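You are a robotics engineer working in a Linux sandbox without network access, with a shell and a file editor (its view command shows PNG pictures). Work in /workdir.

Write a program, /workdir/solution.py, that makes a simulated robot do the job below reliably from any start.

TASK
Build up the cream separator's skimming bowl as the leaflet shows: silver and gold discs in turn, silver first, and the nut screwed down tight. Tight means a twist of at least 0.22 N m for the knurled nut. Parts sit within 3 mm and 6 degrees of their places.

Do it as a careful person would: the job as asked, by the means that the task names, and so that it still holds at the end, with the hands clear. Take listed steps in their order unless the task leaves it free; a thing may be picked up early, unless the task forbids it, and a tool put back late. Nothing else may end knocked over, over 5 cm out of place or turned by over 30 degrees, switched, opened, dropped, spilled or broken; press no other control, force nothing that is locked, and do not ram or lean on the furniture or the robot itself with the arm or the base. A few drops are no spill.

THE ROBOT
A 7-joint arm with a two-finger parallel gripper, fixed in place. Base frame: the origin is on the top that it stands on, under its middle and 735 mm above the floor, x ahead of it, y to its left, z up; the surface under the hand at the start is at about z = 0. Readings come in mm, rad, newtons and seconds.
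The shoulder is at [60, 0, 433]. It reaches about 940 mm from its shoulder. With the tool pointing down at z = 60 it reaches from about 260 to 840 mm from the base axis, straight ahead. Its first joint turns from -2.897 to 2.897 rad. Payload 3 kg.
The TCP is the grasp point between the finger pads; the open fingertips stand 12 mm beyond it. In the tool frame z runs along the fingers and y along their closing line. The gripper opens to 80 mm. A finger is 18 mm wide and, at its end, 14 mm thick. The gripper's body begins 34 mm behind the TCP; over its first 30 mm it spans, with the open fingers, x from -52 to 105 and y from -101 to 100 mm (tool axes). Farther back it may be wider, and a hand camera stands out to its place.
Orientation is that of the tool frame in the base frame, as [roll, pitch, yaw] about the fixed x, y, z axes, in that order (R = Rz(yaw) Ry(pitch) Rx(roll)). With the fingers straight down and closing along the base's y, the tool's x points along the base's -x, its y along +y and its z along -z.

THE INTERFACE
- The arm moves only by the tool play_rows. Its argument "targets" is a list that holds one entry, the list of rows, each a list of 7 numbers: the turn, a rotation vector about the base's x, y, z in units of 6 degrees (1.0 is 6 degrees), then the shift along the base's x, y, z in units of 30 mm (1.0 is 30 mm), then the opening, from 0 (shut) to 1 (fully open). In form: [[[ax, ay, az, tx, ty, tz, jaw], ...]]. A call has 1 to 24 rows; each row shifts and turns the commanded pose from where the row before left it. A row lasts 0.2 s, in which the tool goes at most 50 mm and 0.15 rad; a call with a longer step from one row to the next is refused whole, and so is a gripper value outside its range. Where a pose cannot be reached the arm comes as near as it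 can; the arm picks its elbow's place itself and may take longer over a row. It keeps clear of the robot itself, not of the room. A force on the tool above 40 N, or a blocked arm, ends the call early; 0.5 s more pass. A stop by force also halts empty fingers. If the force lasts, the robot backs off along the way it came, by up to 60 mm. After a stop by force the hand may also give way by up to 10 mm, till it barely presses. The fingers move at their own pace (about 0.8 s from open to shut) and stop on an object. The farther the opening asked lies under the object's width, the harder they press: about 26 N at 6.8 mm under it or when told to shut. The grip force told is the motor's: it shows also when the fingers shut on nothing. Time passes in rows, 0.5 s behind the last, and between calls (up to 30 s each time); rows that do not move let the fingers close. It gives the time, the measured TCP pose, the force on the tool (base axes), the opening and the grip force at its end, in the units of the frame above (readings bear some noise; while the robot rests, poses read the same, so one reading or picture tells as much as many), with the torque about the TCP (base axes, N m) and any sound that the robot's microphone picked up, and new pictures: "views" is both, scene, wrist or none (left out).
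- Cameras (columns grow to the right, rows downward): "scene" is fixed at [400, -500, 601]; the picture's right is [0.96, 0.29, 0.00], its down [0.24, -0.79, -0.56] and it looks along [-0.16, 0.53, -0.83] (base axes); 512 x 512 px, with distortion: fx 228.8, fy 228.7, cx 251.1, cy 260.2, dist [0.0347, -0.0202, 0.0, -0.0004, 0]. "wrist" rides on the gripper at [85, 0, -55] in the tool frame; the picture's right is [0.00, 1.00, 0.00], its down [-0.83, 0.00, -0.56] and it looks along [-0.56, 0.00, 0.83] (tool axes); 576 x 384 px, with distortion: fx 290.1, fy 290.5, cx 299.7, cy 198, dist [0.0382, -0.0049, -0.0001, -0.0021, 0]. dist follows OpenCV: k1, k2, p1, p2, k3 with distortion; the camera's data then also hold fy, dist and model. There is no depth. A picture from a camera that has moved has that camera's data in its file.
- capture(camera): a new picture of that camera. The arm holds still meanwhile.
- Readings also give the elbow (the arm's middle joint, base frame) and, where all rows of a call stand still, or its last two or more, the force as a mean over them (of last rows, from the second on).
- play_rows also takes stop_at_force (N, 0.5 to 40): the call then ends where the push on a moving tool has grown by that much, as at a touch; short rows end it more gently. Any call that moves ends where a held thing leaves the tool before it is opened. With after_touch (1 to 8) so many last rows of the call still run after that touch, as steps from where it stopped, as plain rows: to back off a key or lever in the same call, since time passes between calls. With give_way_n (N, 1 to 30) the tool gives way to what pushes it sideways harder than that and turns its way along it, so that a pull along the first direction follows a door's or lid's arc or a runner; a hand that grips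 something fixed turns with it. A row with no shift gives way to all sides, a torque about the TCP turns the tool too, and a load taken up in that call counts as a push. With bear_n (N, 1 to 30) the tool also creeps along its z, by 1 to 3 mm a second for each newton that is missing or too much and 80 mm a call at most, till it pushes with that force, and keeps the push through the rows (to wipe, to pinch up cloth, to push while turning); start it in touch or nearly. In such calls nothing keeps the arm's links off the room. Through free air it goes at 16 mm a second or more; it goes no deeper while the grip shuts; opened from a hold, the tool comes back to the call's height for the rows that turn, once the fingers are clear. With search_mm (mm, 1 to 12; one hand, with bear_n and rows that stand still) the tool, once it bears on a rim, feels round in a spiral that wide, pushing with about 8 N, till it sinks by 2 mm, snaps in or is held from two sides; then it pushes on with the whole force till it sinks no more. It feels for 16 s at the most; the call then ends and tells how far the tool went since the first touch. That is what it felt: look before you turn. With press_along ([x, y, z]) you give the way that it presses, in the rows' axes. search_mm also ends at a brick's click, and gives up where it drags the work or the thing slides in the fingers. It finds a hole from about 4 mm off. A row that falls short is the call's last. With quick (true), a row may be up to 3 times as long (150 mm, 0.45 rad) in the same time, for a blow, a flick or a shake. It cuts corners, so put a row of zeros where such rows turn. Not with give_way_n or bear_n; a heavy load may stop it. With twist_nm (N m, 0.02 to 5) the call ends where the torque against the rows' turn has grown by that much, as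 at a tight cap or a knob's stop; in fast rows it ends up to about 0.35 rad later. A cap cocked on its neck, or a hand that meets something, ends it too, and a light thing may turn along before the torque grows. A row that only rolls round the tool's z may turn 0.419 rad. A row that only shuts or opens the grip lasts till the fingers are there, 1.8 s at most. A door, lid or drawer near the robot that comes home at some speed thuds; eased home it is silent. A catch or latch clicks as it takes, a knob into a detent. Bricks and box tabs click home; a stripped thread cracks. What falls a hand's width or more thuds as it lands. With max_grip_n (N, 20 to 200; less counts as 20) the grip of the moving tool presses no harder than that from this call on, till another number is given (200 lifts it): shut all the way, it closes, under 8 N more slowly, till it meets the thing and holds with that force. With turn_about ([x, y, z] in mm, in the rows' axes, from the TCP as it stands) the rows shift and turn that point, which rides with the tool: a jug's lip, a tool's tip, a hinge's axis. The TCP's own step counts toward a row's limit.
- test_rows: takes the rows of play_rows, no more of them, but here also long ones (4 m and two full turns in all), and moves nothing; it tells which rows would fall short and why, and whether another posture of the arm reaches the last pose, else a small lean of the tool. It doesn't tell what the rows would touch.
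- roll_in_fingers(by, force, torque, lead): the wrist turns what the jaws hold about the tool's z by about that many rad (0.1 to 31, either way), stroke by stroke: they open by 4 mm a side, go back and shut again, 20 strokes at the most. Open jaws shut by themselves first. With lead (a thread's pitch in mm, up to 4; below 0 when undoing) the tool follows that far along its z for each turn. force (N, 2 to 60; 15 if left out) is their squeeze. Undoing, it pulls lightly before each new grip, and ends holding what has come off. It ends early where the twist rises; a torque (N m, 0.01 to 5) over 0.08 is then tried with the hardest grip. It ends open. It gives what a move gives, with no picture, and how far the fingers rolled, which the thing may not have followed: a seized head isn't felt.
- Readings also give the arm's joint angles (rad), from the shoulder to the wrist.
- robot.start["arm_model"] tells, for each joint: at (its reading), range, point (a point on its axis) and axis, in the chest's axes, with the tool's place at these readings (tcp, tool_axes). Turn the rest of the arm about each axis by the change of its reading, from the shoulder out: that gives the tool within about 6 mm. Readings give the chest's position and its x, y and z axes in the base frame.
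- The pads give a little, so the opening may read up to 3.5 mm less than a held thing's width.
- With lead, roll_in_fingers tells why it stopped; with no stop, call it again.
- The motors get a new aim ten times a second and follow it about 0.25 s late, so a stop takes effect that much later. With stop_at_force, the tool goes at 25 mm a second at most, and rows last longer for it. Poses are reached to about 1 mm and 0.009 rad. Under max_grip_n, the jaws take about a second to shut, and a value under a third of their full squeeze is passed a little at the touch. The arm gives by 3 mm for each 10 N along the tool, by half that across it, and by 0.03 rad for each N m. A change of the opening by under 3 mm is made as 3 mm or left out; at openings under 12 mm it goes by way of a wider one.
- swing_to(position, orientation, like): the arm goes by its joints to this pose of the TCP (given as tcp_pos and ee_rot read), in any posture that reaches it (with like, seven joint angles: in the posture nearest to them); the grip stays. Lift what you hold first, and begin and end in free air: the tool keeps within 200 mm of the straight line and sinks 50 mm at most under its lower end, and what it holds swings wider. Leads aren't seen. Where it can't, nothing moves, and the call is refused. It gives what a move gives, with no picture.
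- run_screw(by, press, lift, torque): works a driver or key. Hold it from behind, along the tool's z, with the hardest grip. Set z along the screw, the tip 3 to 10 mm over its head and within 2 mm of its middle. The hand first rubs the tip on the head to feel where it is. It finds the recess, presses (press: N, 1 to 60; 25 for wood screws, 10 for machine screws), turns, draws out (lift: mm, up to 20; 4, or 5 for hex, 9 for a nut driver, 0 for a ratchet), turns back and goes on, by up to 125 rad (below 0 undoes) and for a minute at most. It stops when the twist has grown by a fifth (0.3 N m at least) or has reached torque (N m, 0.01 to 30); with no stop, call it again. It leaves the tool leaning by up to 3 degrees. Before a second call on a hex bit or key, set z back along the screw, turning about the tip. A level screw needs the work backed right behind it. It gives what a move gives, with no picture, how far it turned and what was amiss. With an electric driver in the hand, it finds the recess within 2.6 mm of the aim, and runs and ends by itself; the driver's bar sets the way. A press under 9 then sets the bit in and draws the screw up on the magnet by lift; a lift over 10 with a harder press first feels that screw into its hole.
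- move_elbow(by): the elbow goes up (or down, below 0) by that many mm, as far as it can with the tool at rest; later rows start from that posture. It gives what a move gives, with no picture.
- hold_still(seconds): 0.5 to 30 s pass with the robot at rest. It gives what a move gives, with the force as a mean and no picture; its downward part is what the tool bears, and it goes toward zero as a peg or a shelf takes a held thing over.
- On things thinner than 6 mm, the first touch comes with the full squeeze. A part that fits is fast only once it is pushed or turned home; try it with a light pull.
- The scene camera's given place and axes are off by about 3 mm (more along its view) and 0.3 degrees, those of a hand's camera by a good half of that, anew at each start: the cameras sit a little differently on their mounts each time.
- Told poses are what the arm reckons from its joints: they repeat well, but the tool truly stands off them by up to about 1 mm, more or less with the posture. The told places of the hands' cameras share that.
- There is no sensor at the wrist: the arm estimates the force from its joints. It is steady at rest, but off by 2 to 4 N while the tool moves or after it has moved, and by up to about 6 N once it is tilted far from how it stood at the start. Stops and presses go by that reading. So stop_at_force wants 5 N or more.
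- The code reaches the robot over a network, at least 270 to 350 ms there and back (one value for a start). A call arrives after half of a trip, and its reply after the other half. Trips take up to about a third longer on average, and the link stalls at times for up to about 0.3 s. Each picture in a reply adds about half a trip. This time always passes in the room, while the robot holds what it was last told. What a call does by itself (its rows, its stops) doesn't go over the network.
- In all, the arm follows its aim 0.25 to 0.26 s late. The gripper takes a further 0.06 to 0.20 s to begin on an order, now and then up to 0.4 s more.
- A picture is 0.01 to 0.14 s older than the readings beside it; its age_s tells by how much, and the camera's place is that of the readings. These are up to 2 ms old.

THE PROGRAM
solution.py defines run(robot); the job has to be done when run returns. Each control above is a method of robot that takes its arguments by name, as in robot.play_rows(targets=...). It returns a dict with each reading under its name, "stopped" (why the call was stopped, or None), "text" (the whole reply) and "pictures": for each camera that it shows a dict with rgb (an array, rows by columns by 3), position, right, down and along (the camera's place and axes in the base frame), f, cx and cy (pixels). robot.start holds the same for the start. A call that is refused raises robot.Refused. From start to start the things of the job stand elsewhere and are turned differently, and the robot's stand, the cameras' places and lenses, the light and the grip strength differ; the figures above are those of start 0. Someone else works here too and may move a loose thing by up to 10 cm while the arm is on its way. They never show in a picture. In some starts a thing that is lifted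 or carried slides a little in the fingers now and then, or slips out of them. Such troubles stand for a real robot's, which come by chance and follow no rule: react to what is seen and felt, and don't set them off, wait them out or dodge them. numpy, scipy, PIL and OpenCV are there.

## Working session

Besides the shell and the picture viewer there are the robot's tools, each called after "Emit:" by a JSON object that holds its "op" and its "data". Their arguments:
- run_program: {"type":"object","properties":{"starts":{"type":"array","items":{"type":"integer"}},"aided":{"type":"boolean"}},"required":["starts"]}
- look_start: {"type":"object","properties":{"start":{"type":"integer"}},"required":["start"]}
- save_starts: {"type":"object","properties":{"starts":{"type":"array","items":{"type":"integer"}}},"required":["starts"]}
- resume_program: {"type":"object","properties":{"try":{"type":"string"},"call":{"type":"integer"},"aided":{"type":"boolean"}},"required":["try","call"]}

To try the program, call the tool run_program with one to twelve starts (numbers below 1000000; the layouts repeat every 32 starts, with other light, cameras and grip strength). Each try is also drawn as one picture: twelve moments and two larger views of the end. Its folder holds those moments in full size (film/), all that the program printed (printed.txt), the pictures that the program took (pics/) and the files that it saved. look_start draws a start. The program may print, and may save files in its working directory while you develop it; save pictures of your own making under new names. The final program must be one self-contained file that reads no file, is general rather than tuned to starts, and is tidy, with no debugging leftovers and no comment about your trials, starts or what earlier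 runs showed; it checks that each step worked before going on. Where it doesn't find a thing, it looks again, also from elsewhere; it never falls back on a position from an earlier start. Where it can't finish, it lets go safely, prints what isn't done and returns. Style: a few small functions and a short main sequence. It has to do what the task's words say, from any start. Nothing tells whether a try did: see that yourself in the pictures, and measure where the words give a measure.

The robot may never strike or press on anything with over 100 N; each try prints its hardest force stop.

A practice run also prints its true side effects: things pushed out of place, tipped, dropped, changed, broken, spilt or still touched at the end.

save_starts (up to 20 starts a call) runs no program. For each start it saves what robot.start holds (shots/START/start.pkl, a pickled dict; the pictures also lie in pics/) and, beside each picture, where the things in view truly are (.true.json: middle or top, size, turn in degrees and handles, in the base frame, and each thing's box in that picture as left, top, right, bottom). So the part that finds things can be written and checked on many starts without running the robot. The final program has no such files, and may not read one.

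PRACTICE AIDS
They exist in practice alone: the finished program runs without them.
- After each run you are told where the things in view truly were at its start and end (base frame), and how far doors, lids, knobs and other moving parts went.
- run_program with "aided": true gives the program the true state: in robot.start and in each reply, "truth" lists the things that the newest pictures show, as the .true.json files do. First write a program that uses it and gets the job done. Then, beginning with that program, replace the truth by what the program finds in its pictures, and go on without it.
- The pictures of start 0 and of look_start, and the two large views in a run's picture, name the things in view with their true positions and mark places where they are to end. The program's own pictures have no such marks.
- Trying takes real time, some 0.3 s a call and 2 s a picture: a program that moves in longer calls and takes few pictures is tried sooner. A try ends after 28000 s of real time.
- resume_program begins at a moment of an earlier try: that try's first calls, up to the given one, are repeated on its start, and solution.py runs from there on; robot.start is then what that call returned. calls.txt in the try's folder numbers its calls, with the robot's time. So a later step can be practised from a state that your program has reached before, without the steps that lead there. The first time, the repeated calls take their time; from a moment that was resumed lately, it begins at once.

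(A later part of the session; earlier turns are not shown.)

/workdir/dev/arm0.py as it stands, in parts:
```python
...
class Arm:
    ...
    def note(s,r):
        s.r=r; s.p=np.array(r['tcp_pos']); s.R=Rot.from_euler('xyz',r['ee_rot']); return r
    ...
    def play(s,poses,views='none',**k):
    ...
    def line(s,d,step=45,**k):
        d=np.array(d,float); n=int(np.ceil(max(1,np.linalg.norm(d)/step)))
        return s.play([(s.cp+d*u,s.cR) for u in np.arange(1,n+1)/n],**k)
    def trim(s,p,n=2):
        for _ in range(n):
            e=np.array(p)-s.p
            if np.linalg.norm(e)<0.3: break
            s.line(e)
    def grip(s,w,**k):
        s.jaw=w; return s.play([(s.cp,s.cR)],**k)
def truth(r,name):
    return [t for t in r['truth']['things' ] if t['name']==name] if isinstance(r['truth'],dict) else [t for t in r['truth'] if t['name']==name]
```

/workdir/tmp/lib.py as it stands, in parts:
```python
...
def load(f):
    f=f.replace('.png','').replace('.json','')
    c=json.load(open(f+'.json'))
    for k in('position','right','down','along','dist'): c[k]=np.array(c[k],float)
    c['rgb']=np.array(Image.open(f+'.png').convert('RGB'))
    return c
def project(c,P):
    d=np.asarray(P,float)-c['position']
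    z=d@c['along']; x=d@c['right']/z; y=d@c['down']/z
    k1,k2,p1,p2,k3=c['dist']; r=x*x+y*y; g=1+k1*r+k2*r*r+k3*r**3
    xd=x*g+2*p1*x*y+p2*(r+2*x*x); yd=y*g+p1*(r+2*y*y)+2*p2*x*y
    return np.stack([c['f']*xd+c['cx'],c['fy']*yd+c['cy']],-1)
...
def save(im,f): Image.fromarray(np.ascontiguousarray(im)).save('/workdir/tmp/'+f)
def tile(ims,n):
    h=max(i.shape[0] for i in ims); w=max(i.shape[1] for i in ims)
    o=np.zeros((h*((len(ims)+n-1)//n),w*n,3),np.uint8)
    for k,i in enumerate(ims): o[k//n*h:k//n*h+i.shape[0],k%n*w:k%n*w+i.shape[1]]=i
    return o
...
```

View /workdir/tmp/a.png

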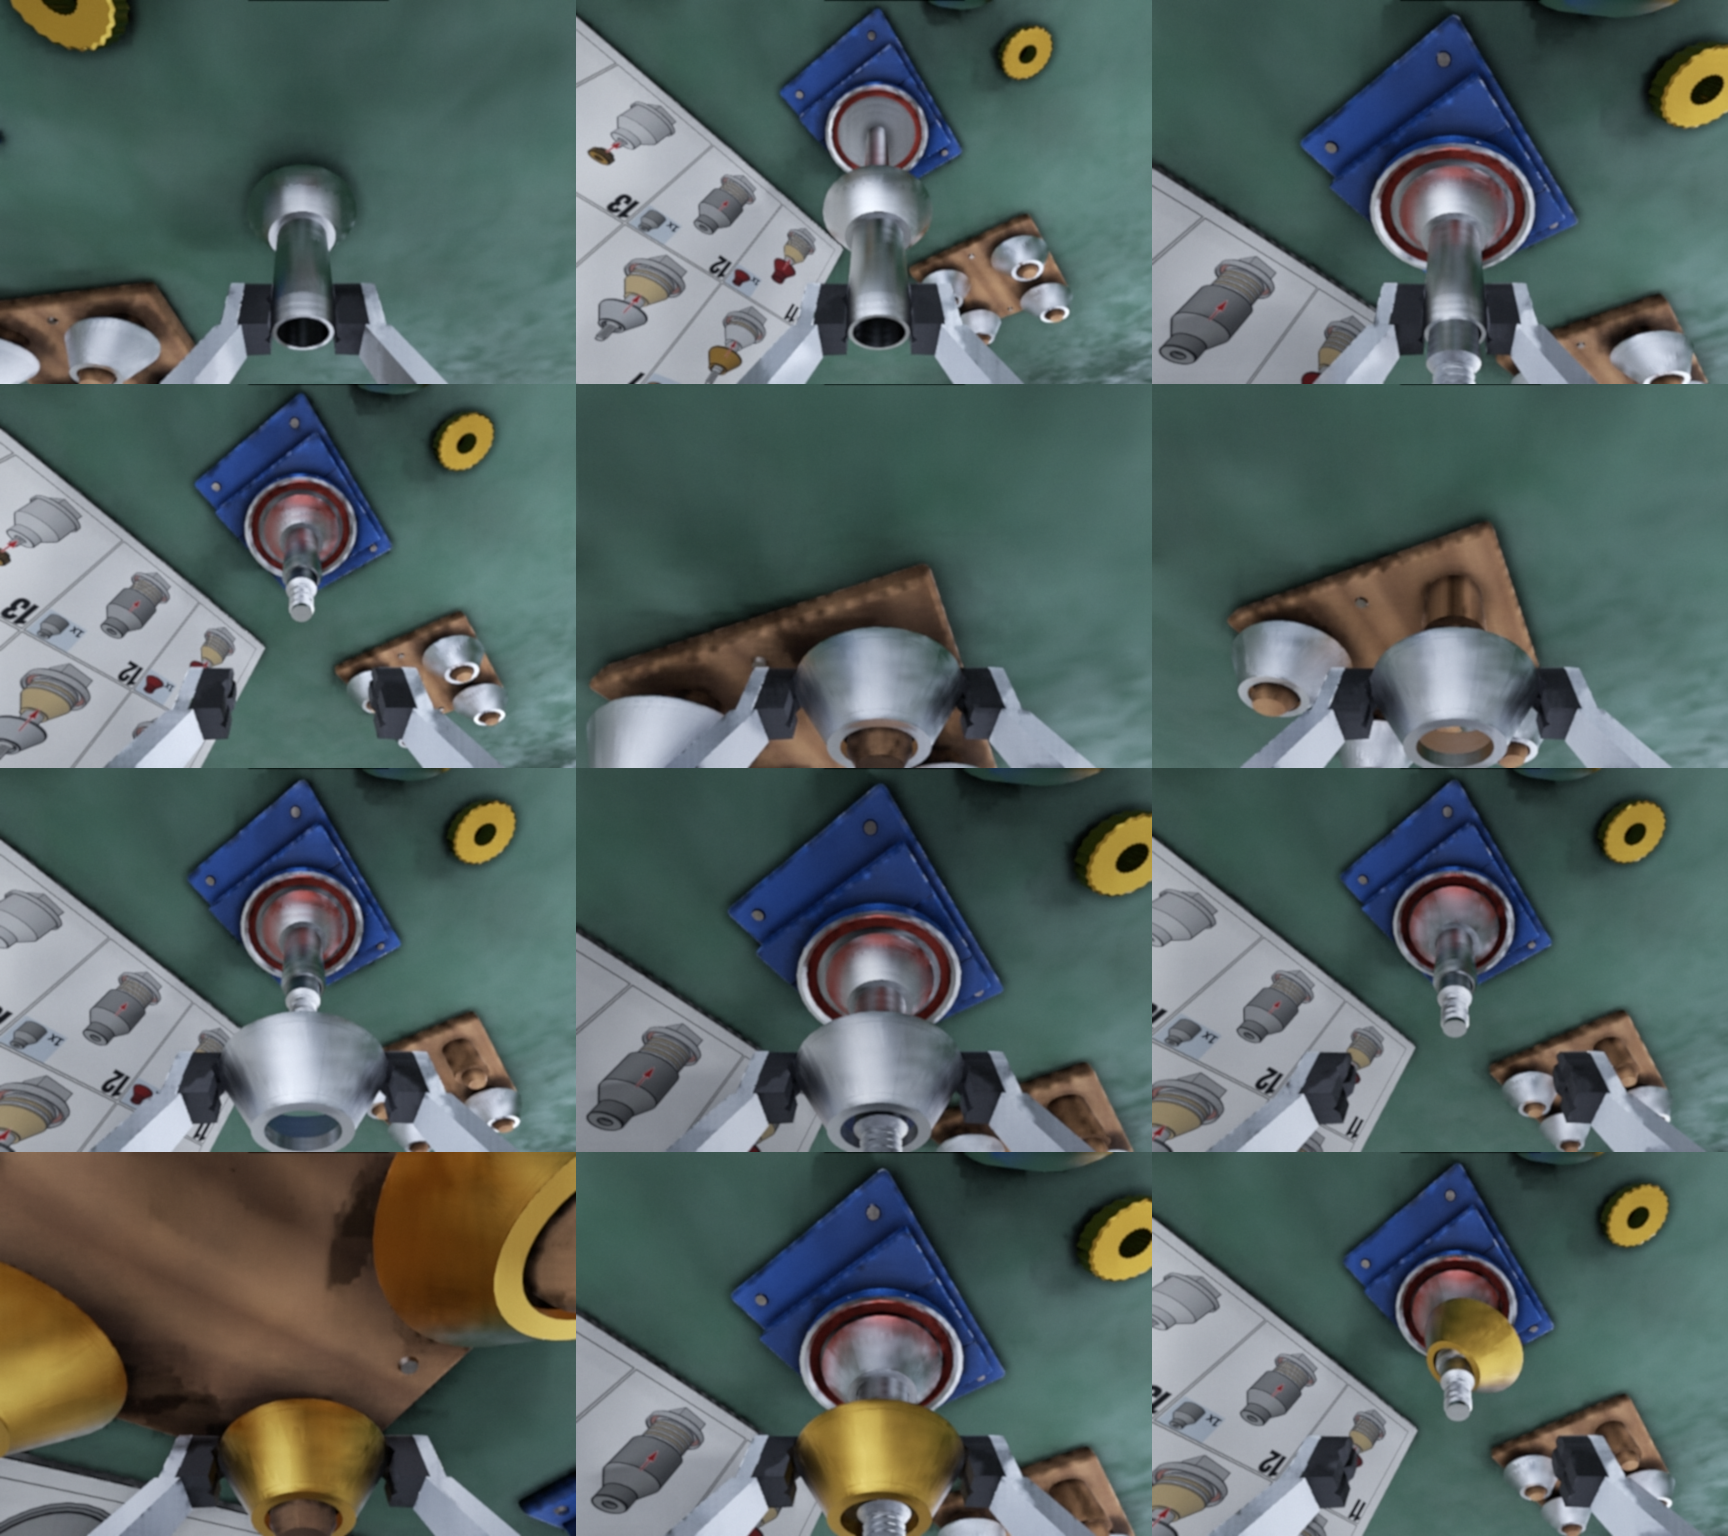

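View /workdir/tmp/b.png

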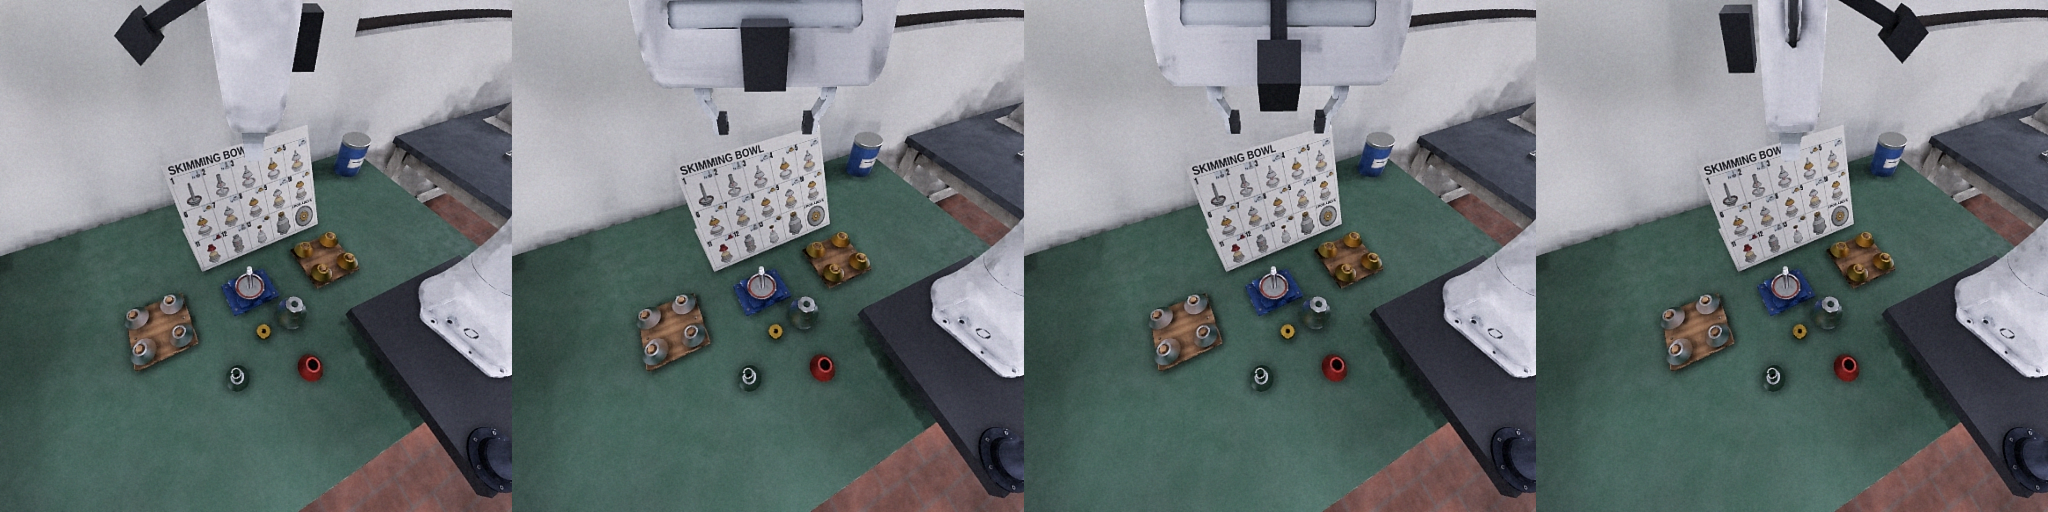

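```bash
cd /workdir/tmp; sed -n 1,7p ../runs/006_start8/printed.txt | cut -c1-200; python3 - <<'E'
from lib import *
R='/workdir/runs/006_start8/pics/'
c=load(R+'004_scene')
d=c['along'].copy(); d[2]=0; d/=np.linalg.norm(d)
p=c['position']+d*260; p[2]=480
hd=np.arctan2(d[1],d[0])
ims=[]
for f,h,ax,off in(('004',90,0,0),('007',270,0,0),('004',90,0,90),('005',0,1,0)):
    c=load(R+f+'_scene')
    a=hd+np.radians(h); X=np.array([np.cos(a),np.sin(a),0]); Zt=np.array([0,0,-1.]); Y=np.cross(Zt,X)
    res=0.35; g=np.arange(-120,120,res); zz=np.arange(-140,25,res)
    G,ZZ=np.meshgrid(g,zz)
    P=p+G[...,None]*(X,Y)[ax]+ZZ[...,None]*Zt-off*d
    uv=project(c,P).astype(np.float32); im=cv2.remap(c['rgb'],uv[...,0],uv[...,1],cv2.INTER_CUBIC)
    for z in range(-140,25,20):
        y=int((z+140)/res); cv2.line(im,(0,y),(im.shape[1],y),(255,0,0),1); cv2.putText(im,str(z),(2,y-2),0,0.4,(255,0,0),1)
    for x in range(-120,120,20):
        u=int((x+120)/res); cv2.line(im,(u,0),(u,im.shape[0]),(0,155,255),1); cv2.putText(im,str(x),(u+2,im.shape[0]-4),0,0.35,(255,255,0),1)
    ims.append(im)
save(tile(ims,2),'a.png')
E
```

```text
[{'name': 'milk distributor', 'centre': [142.0, 499.0, 32.0], 'size': [54.0, 51.0, 64.0], 'yaw': 52.0, 'tilt': 0, 'foot_top_z': [0.0, 64.0]}, {'name': 'silver disc', 'centre': [285.0, 675.0, 36.0], 's
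t2 [330. 380. 400.] [329.8, 380.8, 399.7] F [-1.6, -1.6, 1.5] w 80.1 0.0  
t9 [285.4 389.5 480. ] [286.0, 391.1, 480.5] F [-0.5, -0.1, 1.3] w 80.1 0.0  
t13 [285.4 389.5 480. ] [285.9, 391.1, 480.1] F [0.3, -0.3, 1.0] w 80.1 0.0  
t19 [285.4 389.5 480. ] [286.2, 390.8, 480.9] F [-1.3, -0.3, -0.4] w 80.1 0.1  
t22 [285.4 389.5 480. ] [285.7, 390.7, 480.2] F [-0.8, 0.1, 1.4] w 80.1 0.0  
t24 [330. 380. 300.] [330.0, 381.0, 300.5] F [-0.9, -0.7, 1.6] w 80.1 0.1  
```

View /workdir/tmp/a.png

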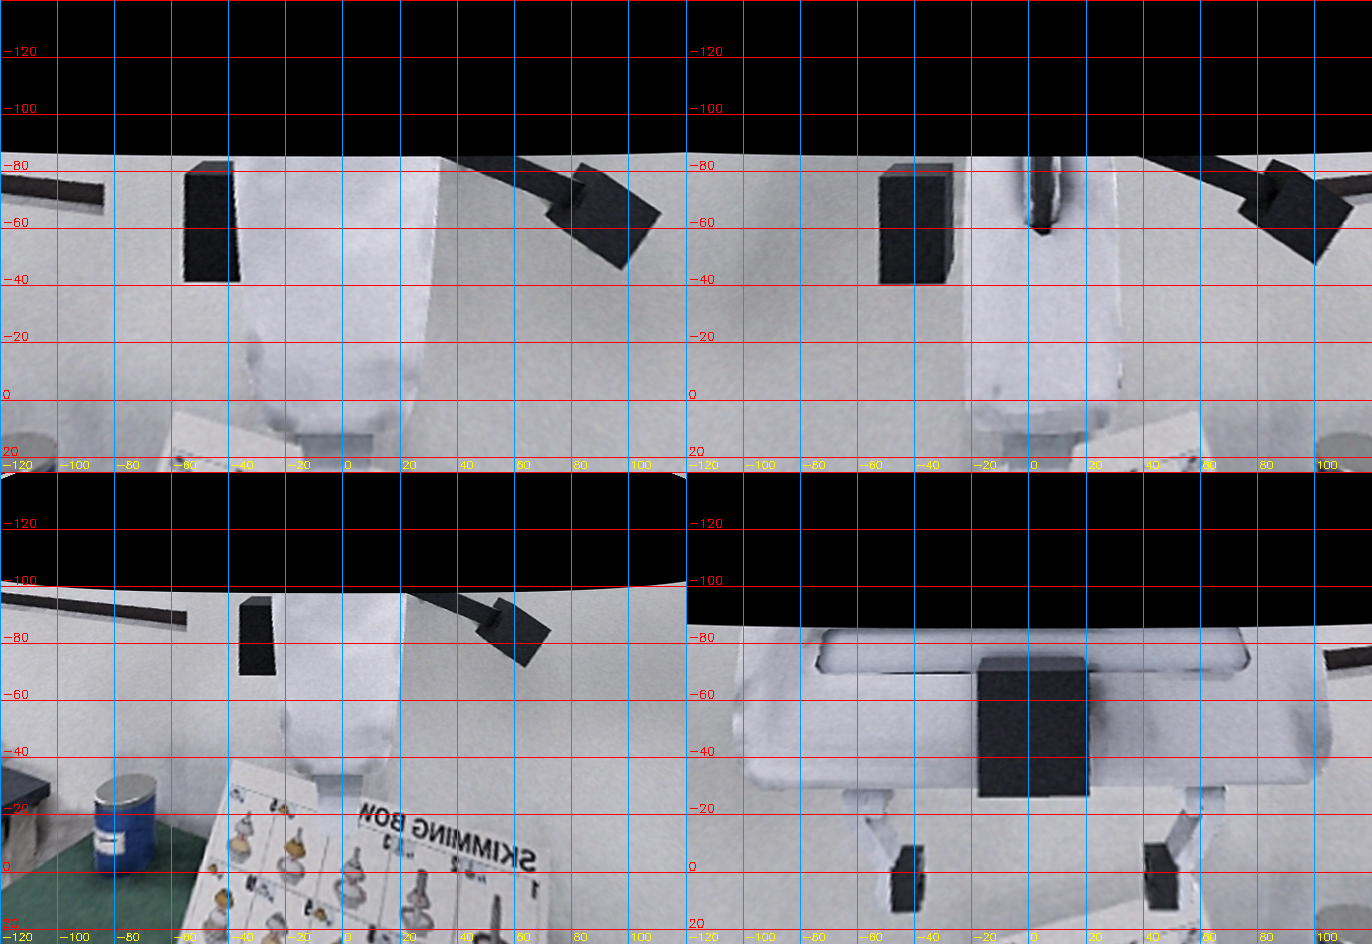

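```bash
cd /workdir; cat > dev/kin.py <<'E'
import numpy as np
from scipy.spatial.transform import Rotation as Rot

UP = np.array([0.0, 0.0, 1.0])


def orientation(heading, tilt):
    """Tool axes with the hand camera on the side `heading`, raised by `tilt` (degrees)."""
    angles = np.stack(np.broadcast_arrays(heading, -np.asarray(tilt), 180.0), -1)
    return Rot.from_euler("ZYX", angles, degrees=True).as_matrix()


class Kinematics:
    def __init__(self, start):
        model, chest = start["arm_model"], np.array(start["chest position"])
        self.home, self.limits = np.array(model["at"]), np.array(model["range"])
        self.points = np.array(model["point"]) + chest
        self.axes = np.array(model["axis"])
        self.axes /= np.linalg.norm(self.axes, axis=1, keepdims=True)
        self.tcp = np.array(model["tcp"]) + chest
        self.tool = Rot.from_matrix(np.array(model["tool_axes"]).T).as_matrix()

    def forward(self, q):
        R, t, points, axes = np.tile(np.eye(3), (len(q), 1, 1)), np.zeros((len(q), 3)), [], []
        for point, axis, turn in zip(self.points, self.axes, (q - self.home).T):
            points.append(R @ point + t)
            axes.append(R @ axis)
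            R = R @ Rot.from_rotvec(turn[:, None] * axis).as_matrix()
            t = points[-1] - R @ point
        return R @ self.tcp + t, R @ self.tool, np.stack(points, 1), np.stack(axes, 1)

    def inverse(self, p, R, q=None):
        if q is None:
            out = p - 200 * R[:, :, 2] - self.points[0]
            azimuth = np.arctan2(out[:, 1], out[:, 0])
            roll = azimuth - np.arctan2(-R[:, 0, 1], R[:, 1, 1])
            q = np.tile([0, 0.4, 0, 1.9, 0, 0.8, 0], (len(p), 1))
            q[:, 0], q[:, 6] = azimuth, (roll + 1.25 * np.pi) % (2 * np.pi) - 1.25 * np.pi
        for _ in range(30):
            at, axes_at, points, axes = self.forward(q)
            error = np.hstack([(p - at) / 300, Rot.from_matrix(R @ axes_at.transpose(0, 2, 1)).as_rotvec()])
            J = np.concatenate([np.cross(axes, at[:, None] - points) / 300, axes], 2)
            J[:, 2] = 0
            step = np.linalg.solve(J @ J.transpose(0, 2, 1) + 1e-4 * np.eye(7), J @ error[..., None])[..., 0]
            step *= np.minimum(1, 0.35 / (np.abs(step).max(1, keepdims=True) + 1e-9))
            q = np.clip(q + step, *self.limits.T)
            q[:, 3] = np.maximum(q[:, 3], 0.5)
        spare = np.minimum(q - self.limits[:, 0], self.limits[:, 1] - q).min(1)
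        return q, np.where(np.linalg.norm(error, axis=1) < 1e-3, spare, -1.0)


def hand_spheres(opening):
    """Balls (x, y, z, radius) in tool axes that cover the hand."""
    half = opening / 2
    balls = [(x, s * (half + 7), z, 7) for s in (-1, 1) for x in (-3, 3) for z in (6, -2)]
    balls += [(0, s * (half + y), z, 11) for s in (-1, 1) for y, z in ((12, -14), (17, -28))]
    balls += [(x, y, -44, 10) for x in (-11, 11) for y in range(-91, 92, 14)]
    balls += [(0, y, -72, 26) for y in range(-78, 79, 26)]
    balls += [(-43, y, z, 11) for y in (-7, 7) for z in (-54, -75)]
    balls += [(88, 0, -66, 22), (55, 0, -88, 12), (0, 0, -115, 45), (0, 0, -160, 52), (0, 0, -205, 58), (0, 0, -245, 52)]
    return np.array(balls, float)


def convex_gap(points, planes):
    return (points @ planes[:, :3].T - planes[:, 3]).max(-1)


def box_planes(low, high):
    return np.vstack([np.c_[np.eye(3), high], -np.c_[np.eye(3), low]])


def clearance(kin, q, balls, posts, solids):
    p, R, joints, _ = kin.forward(q)
    centres = np.concatenate([p[:, None] + balls[:, :3] @ R.transpose(0, 2, 1), joints[:, 5:6], (0.7 * joints[:, 5:6] + 0.3 * joints[:, 3:4])], 1)
    radii = np.r_[balls[:, 3], 75, 70]
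    posts = np.array(posts)
    side = np.linalg.norm(centres[:, :, None, :2] - posts[:, :2], axis=-1) - posts[:, 2]
    above = centres[:, :, None, 2] - posts[:, 3]
    gap = np.where((side > 0) & (above > 0), np.hypot(side, above), np.maximum(side, above)).min(-1)
    for planes in solids:
        gap = np.minimum(gap, convex_gap(centres, planes))
    return (gap - radii).min(1), (centres[:, :, 2] - radii).min(1)
E
cat > dev/layouts.py <<'E'
import json,pickle,numpy as np
def start(s): return pickle.load(open(f'/workdir/shots/{s}/start.pkl','rb'))
def layout(s):
    T={}
    import os
    for k in range(s%32,200,32):
        if not os.path.exists(f'/workdir/shots/{k}'): continue
        for c in('scene','wrist'):
            for t in json.load(open(f'/workdir/shots/{k}/pics/000_{c}.true.json'))['things']:
                if not any(u['name']==t['name'] and np.hypot(*np.subtract(u['centre'],t['centre'])[:2])<10 for u in T.values()): T[len(T)]=t
    o={}
    for t in T.values(): o.setdefault(t['name'],[]).append(t)
    g=np.mean([t['centre'] for t in o['gold disc']],0); v=np.mean([t['centre'] for t in o['silver disc']],0)
    o['bowl']=(g+v)[:2]/2; o['row']=(v-g)[:2]/np.linalg.norm(v-g)
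    return o
E
cat > dev/feas.py <<'E'
import sys; sys.path.insert(0,'/workdir/dev')
from kin import *; from layouts import *
import time
def leaflet(mid,normal):
    n=np.r_[normal,0]; t=np.array([-n[1],n[0],0]); m=np.r_[mid,0]
    face=-n*0.89+UP*0.45
    return np.array([[*face,face@m],[*t,t@m+210],[*-t,-t@m+210],[*UP,268]])
for s in range(32):
    d=start(s); K=Kinematics(d); L=layout(s); B=L['bowl']; row=L['row']; n=np.array([row[1],-row[0]])
    if 'skimming bowl leaflet' in L:
        t=L['skimming bowl leaflet'][0]; a=np.radians(t['yaw']+90); ln=np.array([np.cos(a),np.sin(a)]); mid=np.array(t['centre'][:2])-96*ln
    else: ln=n; mid=B+n*170
    solids=[leaflet(mid,ln),np.array([[*-n,0,-(n@B+380)]]),box_planes([-205,-131,70],[145,216,100])]
    things=[]
    for nm,r,h in(('milk distributor',27,64),('top disc',30,33),('bowl hood',36,76),('knurled nut',17,17),('gold disc',30,46),('silver disc',30,46)):
        for t in L[nm]: things.append([nm,np.array(t['centre'][:2]),r,h])
    def posts(skip): return [(60,0,80,520),(*B,75,25),(*B,41,100),(*B,8,124)]+[(*t[1],t[2],t[3]) for t in things if t is not skip]
    def evalp(c,z,tilts,w,P,fwd=0,hover=60):
        H,T=[a.ravel() for a in np.meshgrid(np.arange(0,360,7.5),tilts)]
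        R=orientation(H,T); p=np.r_[c,z]-fwd*np.c_[np.cos(np.radians(H)),np.sin(np.radians(H)),0*H]
        q,m=K.inverse(p,R); q2,m2=K.inverse(p+UP*hover,R,q)
        g=np.minimum(clearance(K,q,hand_spheres(w),P,solids)[0],clearance(K,q2,hand_spheres(w),P,solids)[0])
        m=np.minimum(m,m2); sc=np.minimum(g,12)/12+np.minimum(m,0.3)/0.3-T/60
        sc[(m<0.03)|(g<2)]=-9; i=sc.argmax()
        psi=(H[i]-np.degrees(np.arctan2(c[1],c[0]-60))-180+135)%360-135
        return sc[i],f'psi{psi:.0f}/t{T[i]:.0f}/g{g[i]:.0f}/m{m[i]:.2f}/n{(sc>-9).sum()}' if sc[i]>-9 else 'XXXX r=%.0f'%np.hypot(c[0]-60,c[1])
    out=[]
    def take(nm,z,tilts,w,fwd=0):
        res=[(evalp(t[1],z,tilts,w,posts(t),fwd),k) for k,t in enumerate(things) if t[0]==nm]
        (sc,txt),k=max(res); out.append(nm[:4]+':'+txt)
        if 'disc' in nm and nm!='top disc': things[k][0]='peg'; things[k][2]=11; things[k][3]=45
        else: things.pop(k)
    take('milk distributor',60,[0,15,30,45],45)
    out.append('BOWL:'+evalp(B,56,[45],70,[p for p in posts(None) if p[2] not in(41,8)],2,100)[1])
    for i in range(4):
        take('silver disc',31,[45],72,2); take('gold disc',31,[45],72,2)
    take('top disc',32,[0,15,30,45],55); take('bowl hood',74,[0,15,30,45],65); take('knurled nut',15,[0,15,30,45],55)
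    print(s,out[1],' '.join(o for o in out[:1]+out[2:] if 'XXX' in o or int(o.split('/n')[1])<5 or ('/t0' not in o and o[:4] not in('gold','silv'))))
E
time python3 dev/feas.py
```

```text
0 BOWL:psi216/t45/g18/m0.33/n39 gold:psi-38/t45/g14/m0.25/n4 top :psi-129/t15/g28/m0.22/n42 bowl:psi-135/t15/g15/m0.34/n153
1 BOWL:psi115/t45/g18/m0.79/n42 silv:psi155/t45/g5/m0.40/n3 silv:psi134/t45/g8/m0.57/n1 silv:psi-131/t45/g14/m0.25/n4 knur:psi-79/t45/g4/m0.18/n1
2 BOWL:psi122/t45/g18/m0.70/n25 silv:XXXX r=790 silv:XXXX r=709
3 BOWL:psi-115/t45/g18/m0.31/n42 top :psi-134/t15/g18/m0.42/n119
4 BOWL:psi124/t45/g18/m0.39/n42 silv:psi83/t45/g14/m0.48/n4 gold:psi-6/t45/g14/m0.36/n4 top :psi-47/t15/g16/m0.31/n85
5 BOWL:psi218/t45/g18/m0.37/n42 top :psi134/t15/g52/m0.23/n116 knur:psi-34/t45/g20/m0.31/n15
6 BOWL:psi119/t45/g17/m0.84/n42 silv:psi166/t45/g14/m0.32/n4 silv:psi157/t45/g5/m0.21/n2 gold:psi-28/t45/g8/m0.77/n2 knur:psi138/t30/g8/m0.84/n6
7 BOWL:psi129/t45/g18/m0.45/n42 silv:psi87/t45/g14/m0.44/n4
8 BOWL:psi125/t45/g13/m0.57/n30 top :psi95/t15/g16/m0.39/n114 bowl:psi117/t15/g28/m0.33/n136
9 BOWL:psi-20/t45/g18/m0.88/n24 milk:psi221/t15/g14/m0.31/n150 gold:psi-67/t45/g5/m0.63/n3 silv:psi88/t45/g14/m0.39/n3
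10 BOWL:psi110/t45/g15/m0.76/n40 gold:psi-78/t45/g8/m0.25/n2
11 BOWL:psi119/t45/g18/m0.84/n42 silv:psi166/t45/g7/m0.32/n4 silv:psi157/t45/g5/m0.21/n2
12 BOWL:psi122/t45/g18/m0.70/n42 silv:psi-119/t45/g5/m0.32/n2 silv:psi-100/t45/g14/m0.61/n4
13 BOWL:psi120/t45/g18/m0.51/n42 milk:psi123/t15/g48/m0.37/n44 gold:psi-15/t45/g14/m0.45/n4
14 BOWL:psi110/t45/g18/m0.76/n42 silv:psi-127/t45/g5/m0.30/n2 silv:psi-110/t45/g14/m0.59/n3 gold:psi-78/t45/g8/m0.25/n2
15 BOWL:psi144/t45/g18/m0.57/n42 gold:psi219/t45/g14/m0.45/n3 silv:psi-35/t45/g5/m0.25/n1 bowl:psi-2/t30/g22/m0.26/n58
16 BOWL:psi120/t45/g18/m0.51/n42 gold:psi-15/t45/g14/m0.45/n4
17 BOWL:psi119/t45/g18/m0.84/n42 silv:psi-109/t45/g5/m0.52/n3 silv:psi166/t45/g14/m0.32/n4 silv:psi157/t45/g5/m0.20/n2
18 BOWL:psi124/t45/g18/m0.39/n42 silv:psi83/t45/g14/m0.49/n4 gold:psi-6/t45/g14/m0.36/n4
19 BOWL:psi128/t45/g18/m0.78/n42 silv:psi143/t45/g14/m0.15/n2 gold:psi6/t45/g14/m0.51/n4 silv:psi224/t45/g5/m0.18/n2
20 BOWL:psi117/t45/g18/m0.65/n42 bowl:psi181/t15/g24/m0.26/n29
21 BOWL:psi119/t45/g18/m0.84/n42 silv:psi166/t45/g14/m0.32/n4 silv:psi157/t45/g5/m0.21/n2
22 BOWL:psi112/t45/g18/m0.61/n38 gold:psi-70/t45/g8/m0.19/n2 knur:psi47/t15/g18/m0.33/n44
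23 BOWL:psi120/t45/g18/m0.51/n42 silv:psi81/t45/g14/m0.20/n2 gold:psi-15/t45/g14/m0.45/n4
24 BOWL:psi219/t45/g18/m0.51/n42 
25 BOWL:psi119/t45/g18/m0.84/n42 silv:psi166/t45/g14/m0.32/n4 silv:psi157/t45/g5/m0.20/n2 knur:XXXX r=583
26 BOWL:psi149/t45/g18/m0.54/n34 silv:psi156/t45/g14/m0.20/n4 silv:XXXX r=853 knur:psi219/t45/g9/m0.61/n6
27 BOWL:psi-56/t45/g16/m0.43/n35 
28 BOWL:psi122/t45/g18/m0.70/n30 
29 BOWL:psi117/t45/g18/m0.65/n42 gold:psi45/t45/g7/m0.50/n2 gold:psi102/t45/g5/m0.45/n2
30 BOWL:psi216/t45/g18/m0.59/n39 silv:psi136/t45/g5/m0.65/n1 knur:psi225/t15/g36/m0.33/n141
31 BOWL:psi53/t45/g18/m0.70/n24 silv:psi160/t45/g12/m0.29/n3 silv:psi158/t45/g5/m0.07/n1 knur:psi-117/t15/g21/m0.38/n152
real	0m46.570s
user	0m44.835s
sys	0m1.219s
```

```bash
cd /workdir; cat dev/kin.py dev/arm0.py > solution.py; cat >> solution.py <<'E'
def run(robot):
    a=Arm(robot); K=Kinematics(robot.start); Z=UP
    B=np.array([330,380,0.]); row=np.array([0,1.]); n=np.array([1.,0])
    def leaflet(mid,normal):
        n=np.r_[normal,0]; t=np.array([-n[1],n[0],0]); m=np.r_[mid,0]
        face=-n*0.89+UP*0.45
        return np.array([[*face,face@m],[*t,t@m+210],[*-t,-t@m+210],[*UP,268]])
    solids=[leaflet([456,273],[1,0.03]),np.array([[*-n,0,-(n@B[:2]+380)]]),box_planes([-205,-131,70],[145,216,100])]
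    things=[]
    for nm,r,h in(('milk distributor',27,64),('top disc',30,33),('bowl hood',36,76),('knurled nut',17,17),('gold disc',30,46),('silver disc',30,46)):
        for t in truth(robot.start,nm): things.append([nm,np.array(t['centre'][:2]),r,h])
    def posts(skip,bowl=True): return [(60,0,80,520),(*B[:2],75,25)]+([(*B[:2],41,100),(*B[:2],8,124)] if bowl else [])+[(*t[1],t[2],t[3]) for t in things if t is not skip]
    def evalp(c,z,tilts,w,P,fwd=0,hover=60):
        H,T=[a.ravel() for a in np.meshgrid(np.arange(0,360,7.5),tilts)]
        R=orientation(H,T); p=np.r_[c[:2],z]-fwd*np.c_[np.cos(np.radians(H)),np.sin(np.radians(H)),0*H]
        q,m=K.inverse(p,R); q2,m2=K.inverse(p+UP*hover,R,q)
        g=np.minimum(clearance(K,q,hand_spheres(w),P,solids)[0],clearance(K,q2,hand_spheres(w),P,solids)[0])
        m=np.minimum(m,m2); sc=np.minimum(g,12)/12+np.minimum(m,0.3)/0.3-T/10-0.1*np.abs(q2-a.r['joint angles']).sum(1)+np.minimum(q[:,5],0.5)
        sc[(m<0.03)|(g<2)]=-99; i=sc.argmax()
        return sc[i],p[i],R[i],q2[i]
    def swing(q):
        p,R,_,_=K.forward(q[None]); t0=a.r['t']
        r=a.note(robot.swing_to(position=p[0].tolist(),orientation=Rot.from_matrix(R[0]).as_euler('xyz').tolist(),like=q.tolist()))
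        a.cp,a.cR=p[0],Rot.from_matrix(R[0])
        print('swing %.1fs'%(r['t']-t0),np.round(p[0],1),r['tcp_pos'],np.round(q,2),np.round(r['joint angles'],2),r['stopped'],r['grip_width'])
    def fetch(nm,z,tilts,w,fwd,hover):
        res=[(evalp(t[1],z,tilts,w,posts(t),fwd,hover),k) for k,t in enumerate(things) if t[0]==nm]
        (sc,p,R,q),k=max(res,key=lambda r:r[0][0]); print('FETCH',nm,sc); assert sc>-99
        swing(q); a.grip(w); a.play([(p+Z*(35+(hover-35)*u),a.cR) for u in (0.66,0.33,0)],views='wrist'); a.line(p-a.p,step=12); a.trim(p,1)
        a.grip(0,max_grip_n=40); a.line(Z*30,step=15); a.line(Z*(hover-30),views='wrist')
        if nm in('gold disc','silver disc'): things[k][0]='peg'; things[k][2]=11; things[k][3]=45
        else: things.pop(k)
    def show(nm): print('   ',[(t['centre'],t['tilt'],t['foot_top_z']) for t in truth(a.r,nm) if np.hypot(t['centre'][0]-330,t['centre'][1]-380)<40])
    def place(nm,z,tilt,w,fwd,hover,mid):
        sc,p,R,q=evalp(B,z,[tilt],w,posts(None,False),fwd,hover); assert sc>-99
        swing(q); a.line(p+Z*mid-a.cp); a.trim(p+Z*mid); a.line(Z*0,views='wrist')
        a.line(-Z*mid,step=5,stop_at_force=8,views='both'); show(nm)
        if nm=='knurled nut': return
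        a.grip(w); a.line(Z*hover,views='wrist'); show(nm)
    fetch('milk distributor',60,[0],45,0,140); place('milk distributor',88,0,45,0,120,100)
    for i in range(8):
        nm=('silver disc','gold disc')[i%2]
        fetch(nm,31,[45],72,2,130); place(nm,55+2*i,45,68,2,110-2*i,54-2*i)
    fetch('top disc',32,[0],55,0,150); place('top disc',91,0,50,0,90,70)
    fetch('bowl hood',74,[0],65,0,140); place('bowl hood',98,0,60,0,115,105)
    fetch('knurled nut',15,[0],55,0,150); place('knurled nut',125,0,55,0,45,20)
E
```

```text
(no output)
```

Emit:
{"op": "run_program", "data": {"starts": [8], "aided": true}}

```text
start 8: the program ran to its end; ended at 313 s after 187 calls; force stops 0; side effects: porch sep nut is still touched; picture: runs/007_start8/film.png
truly, at the start (base frame, mm): milk distributor middle [142.0, 499.0, 32.0], turned 52.0 degrees; silver disc middle [285.0, 675.0, 36.0], turned -90.0 degrees; silver disc middle [375.0, 675.0, 36.0], turned -90.0 degrees; silver disc middle [285.0, 585.0, 36.0], turned -90.0 degrees; silver disc middle [375.0, 585.0, 36.0], turned -90.0 degrees; gold disc middle [285.0, 175.0, 36.0], turned -90.0 degrees; gold disc middle [375.0, 175.0, 36.0], turned -90.0 degrees; gold disc middle [285.0, 85.0, 36.0], turned -90.0 degrees; gold disc middle [375.0, 85.0, 36.0], turned -90.0 degrees; top disc middle [90.0, 336.0, 16.0], turned -174.0 degrees; bowl hood middle [218.0, 313.0, 38.0], turned -2.0 degrees; knurled nut middle [208.0, 398.0, 9.0], turned 51.0 degrees; bowl bottom middle [330.0, 380.0, 66.0], turned -90.0 degrees; skimming bowl leaflet middle [552.0, 273.0, 133.0], turned -88.0 degrees
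truly, at the end (base frame, mm): bowl hood middle [330.0, 381.0, 70.0], turned -9.0 degrees; knurled nut middle [330.0, 380.0, 127.0], turned 37.0 degrees; bowl bottom middle [330.0, 380.0, 66.0], turned -90.0 degrees; skimming bowl leaflet middle [552.0, 273.0, 133.0], turned -88.0 degrees
202.4] [328.8, 380.3, 202.4] F [-1.4, -0.1, -1.0] w 40.5 38.6  ['mean force: [-1.38, -0.14, -1.04]']
t289 [329.1 380.   97.4] [329.4, 380.4, 106.2] F [-0.2, -0.9, -2.0] w 40.5 38.7 stopped in row 21: the force on the tool changed by as much as was asked; the commanded pose now lies on the row's line, as far along as the tool got ["stopped in row 21: the force on the tool changed by as much as was asked; the commanded pose now lies on the row's line, as far along as the tool got"]
    [([330.0, 381.0, 70.0], 0, [32.0, 108.0])]
t291 [329.4 380.4 106.2] [329.5, 380.5, 106.4] F [-0.3, -1.4, 0.4] w 60.6 0.1  ['mean force: [-0.33, -1.28, -0.13]']
t292 [329.4 380.4 221.2] [329.3, 379.8, 220.8] F [-0.8, -1.9, 0.7] w 60.6 0.0  
    [([330.0, 381.0, 70.0], 0, [32.0, 108.0])]
FETCH knurled nut 1.8800605586208385
swing 1.6s [208. 398. 165.] [206.9, 397.9, 164.8] [1.21 0.24 0.   2.63 0.   0.27 0.69] [ 1.22  0.24 -0.    2.63  0.01  0.27  0.69] None 60.6
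t295 [208. 398. 165.] [207.4, 398.1, 165.7] F [1.2, -0.6, 0.5] w 55.5 0.1  ['mean force: [1.2, -0.54, 0.44]']
t297 [208. 398.  50.] [208.3, 397.8, 50.2] F [-1.5, -0.1, 1.6] w 55.5 0.0  
t299 [207.7 398.2  14.8] [207.8, 397.7, 14.9] F [-0.7, -0.3, 1.1] w 55.5 0.0  
t300 [207.9 398.5  14.9] [207.8, 399.3, 14.9] F [0.0, -0.4, 0.8] w 55.5 0.0  
t301 [207.9 398.5  14.9] [207.7, 399.2, 14.7] F [-0.2, -0.5, 0.8] w 33.3 39.2  ['mean force: [-0.08, -0.5, 0.89]']
t302 [207.9 398.5  44.9] [207.7, 398.5, 45.1] F [-0.1, -0.2, 0.5] w 33.3 39.6  
t304 [207.9 398.5 164.9] [207.4, 398.7, 165.8] F [0.2, 1.5, -0.1] w 33.3 38.6  
swing 1.8s [330. 380. 170.] [330.3, 380.1, 170.0] [0.95 0.3  0.   2.5  0.   0.34 0.69] [ 0.94  0.3   0.01  2.5  -0.    0.35  0.69] None 33.3
t307 [330. 380. 145.] [330.7, 380.0, 144.7] F [-1.8, -1.3, 0.7] w 33.3 39.0  
t308 [329.3 380.  145.3] [329.4, 380.5, 145.8] F [-1.1, -1.7, 0.7] w 33.3 39.2  
t309 [329.9 379.5 144.5] [329.9, 379.5, 144.4] F [-0.4, -1.7, 0.6] w 33.3 38.5  
t310 [329.9 379.5 144.5] [329.8, 379.8, 144.7] F [-0.3, -1.7, 0.5] w 33.3 38.8  ['mean force: [-0.31, -1.68, 0.46]']
t312 [329.9 379.5 124.5] [329.9, 379.8, 133.2] F [-0.8, -0.6, 2.3] w 33.3 39.5 stopped in row 4: the force on the tool changed by as much as was asked; the commanded pose now lies on the row's line, as far along as the tool got ["stopped in row 4: the force on the tool changed by as much as was asked; the commanded pose now lies on the row's line, as far along as the tool got"]
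    [([330.0, 380.0, 127.0], 0, [119.0, 136.0])]
```

```bash
cd /workdir/tmp; grep -E "FETCH|^   |stopped|swing" ../runs/007_start8/printed.txt | sed 's/stopped in row \([0-9]*\): the force.*/STOP \1/' | awk '/^    /{n=split($0,a,"\\), \\("); print "   ",a[n]; next} {print}' | cut -c1-190 | head -90; python3 - <<'E'
from lib import *
import glob
fs=sorted(glob.glob('/workdir/runs/007_start8/pics/*wrist.png'))
print(len(fs))
save(tile([load(fs[i])['rgb'] for i in (6,7,8,9,10,13,43,45,47,50,52,55,57,58,59)],3),'a.png')
E
```

```text
FETCH milk distributor 2.040158228941909
swing 2.5s [142. 499. 200.] [142.6, 498.9, 199.8] [1.41 0.29 0.   2.38 0.   0.47 0.88] [ 1.38  0.29  0.03  2.38 -0.02  0.47  0.9 ] None 80.1
swing 2.7s [330. 380. 208.] [329.6, 380.6, 207.7] [0.95 0.19 0.   2.51 0.   0.44 0.95] [ 0.94  0.19  0.01  2.52 -0.    0.44  0.96] None 21.9
t27 [329.3 379.9  87.8] [329.6, 380.5, 91.5] F [-0.9, -0.6, 2.9] w 21.9 38.9 STOP 20
        [([330.0, 380.0, 64.0], 0, [32.0, 96.0])]
        [([330.0, 380.0, 64.0], 0, [32.0, 96.0])]
FETCH silver disc -2.2973087673816774
swing 3.2s [376.  583.3 161. ] [375.8, 583.9, 160.5] [0.97 0.71 0.   1.84 1.35 0.71 0.88] [ 0.99  0.71 -0.02  1.83  1.36  0.72  0.89] None 44.7
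swing 2.2s [331.2 378.4 165. ] [331.0, 377.6, 165.4] [0.76 0.38 0.   2.4  1.32 0.81 0.5 ] [0.74 0.38 0.02 2.41 1.32 0.81 0.5 ] None 57.3
        [([330.0, 380.0, 60.0], 0, [50.0, 71.0])]
        [([330.0, 380.0, 45.0], 0, [35.0, 55.0])]
FETCH gold disc -2.587238043183718
swing 2.6s [376.6  83.8 161. ] [376.4, 83.7, 160.9] [0.04 0.32 0.   2.51 0.55 1.04 0.23] [0.04 0.31 0.   2.52 0.56 1.04 0.23] None 68.4
swing 3.2s [331.8 379.2 165. ] [332.1, 378.4, 165.2] [0.73 0.47 0.   2.22 0.83 1.04 0.47] [0.7  0.47 0.03 2.22 0.82 1.04 0.48] None 57.0
        [([330.0, 379.0, 62.0], 0, [52.0, 72.0])]
        [([330.0, 380.0, 49.0], 0, [39.0, 59.0])]
FETCH silver disc -2.5167035090503598
swing 4.8s [283.2 584.2 161. ] [283.5, 584.2, 160.5] [ 1.27  0.61  0.    2.01 -1.65  0.58 -0.78] [ 1.26  0.61  0.01  2.01 -1.65  0.58 -0.78] None 67.8
swing 2.0s [328. 380. 165.] [328.3, 379.5, 164.8] [ 1.09  0.34  0.    2.48 -1.7   0.68 -0.47] [ 1.06  0.34  0.03  2.48 -1.71  0.69 -0.47] None 57.6
        [([331.0, 380.0, 63.0], 0, [53.0, 74.0])]
        [([330.0, 380.0, 53.0], 0, [43.0, 63.0])]
FETCH gold disc -2.6062650312139253
swing 2.7s [284.5 176.9 161. ] [284.4, 177.3, 161.4] [ 0.95  0.22  0.    2.7  -0.75  0.94 -0.22] [ 0.94  0.22  0.    2.7  -0.74  0.94 -0.22] None 67.8
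swing 2.4s [329.  381.7 165. ] [328.6, 382.1, 164.8] [ 1.16  0.51  0.    2.14 -0.68  1.13 -0.43] [ 1.13  0.52  0.03  2.13 -0.69  1.14 -0.42] None 57.6
        [([330.0, 380.0, 66.0], 0, [55.0, 76.0])]
        [([330.0, 380.0, 57.0], 0, [47.0, 67.0])]
FETCH silver disc -2.230711369372939
swing 2.6s [283.1 675.5 161. ] [283.2, 675.6, 161.0] [ 1.42  0.96  0.    1.36 -0.89  1.13 -0.93] [ 1.4   0.96  0.02  1.36 -0.91  1.14 -0.93] None 67.8
swing 2.7s [329.  381.7 165. ] [329.1, 382.0, 165.4] [ 1.16  0.51  0.    2.14 -0.68  1.13 -0.43] [ 1.15  0.52  0.01  2.13 -0.68  1.14 -0.43] None 57.0
        [([330.0, 380.0, 68.0], 0, [58.0, 79.0])]
        [([330.0, 380.0, 61.0], 0, [51.0, 71.0])]
FETCH gold disc -2.254241555949112
swing 1.9s [374.7 177.  161. ] [375.3, 177.2, 161.4] [ 0.75  0.33  0.    2.49 -0.75  1.   -0.31] [ 0.74  0.33  0.01  2.49 -0.76  1.   -0.31] None 68.1
swing 2.0s [329.  381.7 165. ] [328.6, 382.1, 165.0] [ 1.16  0.51  0.    2.14 -0.68  1.13 -0.43] [ 1.14  0.52  0.02  2.14 -0.69  1.14 -0.43] None 57.6
        [([330.0, 380.0, 69.0], 0, [59.0, 80.0])]
        [([330.0, 380.0, 65.0], 0, [54.0, 75.0])]
FETCH silver disc -2.5003547408728073
swing 3.9s [376.  673.3 161. ] [376.4, 673.2, 160.6] [1.05 0.89 0.   1.53 1.25 0.7  1.1 ] [ 1.06  0.89 -0.02  1.52  1.26  0.71  1.09] None 67.5
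swing 2.7s [331.4 378.6 165. ] [331.6, 378.2, 165.1] [0.75 0.4  0.   2.36 1.19 0.87 0.51] [0.73 0.4  0.02 2.37 1.18 0.86 0.51] None 57.3
t211 [330.8 378.6  67.3] [331.1, 379.2, 70.9] F [0.5, 0.8, -0.8] w 57.3 39.2 STOP 9
        [([330.0, 381.0, 75.0], 0, [65.0, 86.0])]
        [([330.0, 381.0, 68.0], 0, [58.0, 79.0])]
FETCH gold disc -2.3095857967241327
swing 2.4s [286.7  84.  161. ] [286.8, 84.7, 160.6] [0.1  0.18 0.   2.76 0.53 0.95 0.14] [ 0.11  0.18 -0.    2.76  0.53  0.96  0.15] None 68.4
swing 3.0s [331.7 379.  165. ] [332.2, 377.8, 164.8] [0.73 0.45 0.   2.27 0.94 0.98 0.49] [0.7  0.45 0.03 2.27 0.93 0.98 0.49] None 57.6
t238 [331.6 378.   68.3] [331.5, 378.1, 74.6] F [2.2, -1.4, -1.1] w 57.6 39.4 STOP 8
        [([330.0, 379.0, 79.0], 0, [68.0, 89.0])]
        [([330.0, 380.0, 72.0], 0, [62.0, 83.0])]
FETCH top disc 0.8037023299393096
swing 2.5s [ 90. 336. 182.] [89.5, 336.4, 183.0] [1.48 0.02 0.   2.91 0.   0.21 0.7 ] [ 1.4   0.02  0.09  2.92 -0.02  0.21  0.7 ] None 67.8
swing 2.0s [330. 380. 181.] [331.1, 380.0, 180.9] [0.95 0.27 0.   2.51 0.   0.37 0.69] [0.94 0.27 0.01 2.5  0.   0.37 0.68] None 29.1
t264 [329.6 379.4  91.2] [330.0, 379.7, 98.9] F [-0.4, -1.1, 2.8] w 29.1 40.0 STOP 14
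        [([330.0, 380.0, 82.0], 0, [66.0, 99.0])]
        [([330.0, 380.0, 82.0], 0, [66.0, 99.0])]
FETCH bowl hood 1.3126370486412493
swing 2.0s [218. 313. 214.] [217.5, 313.2, 214.5] [ 1.1  -0.08  0.    2.88  0.    0.34  0.71] [ 1.01 -0.09  0.1   2.88  0.02  0.34  0.7 ] None 50.1
swing 2.0s [330. 380. 213.] [330.1, 380.2, 213.3] [0.95 0.18 0.   2.51 0.   0.45 0.69] [ 0.97  0.18 -0.02  2.51  0.01  0.45  0.68] None 40.5
t289 [329.1 380.   97.4] [329.4, 380.4, 106.2] F [-0.2, -0.9, -2.0] w 40.5 38.7 STOP 21
        [([330.0, 381.0, 70.0], 0, [32.0, 108.0])]
        [([330.0, 381.0, 70.0], 0, [32.0, 108.0])]
FETCH knurled nut 1.8800605586208385
swing 1.6s [208. 398. 165.] [206.9, 397.9, 164.8] [1.21 0.24 0.   2.63 0.   0.27 0.69] [ 1.22  0.24 -0.    2.63  0.01  0.27  0.69] None 60.6
swing 1.8s [330. 380. 170.] [330.3, 380.1, 170.0] [0.95 0.3  0.   2.5  0.   0.34 0.69] [ 0.94  0.3   0.01  2.5  -0.    0.35  0.69] None 33.3
t312 [329.9 379.5 124.5] [329.9, 379.8, 133.2] F [-0.8, -0.6, 2.3] w 33.3 39.5 STOP 4
        [([330.0, 380.0, 127.0], 0, [119.0, 136.0])]
60
```

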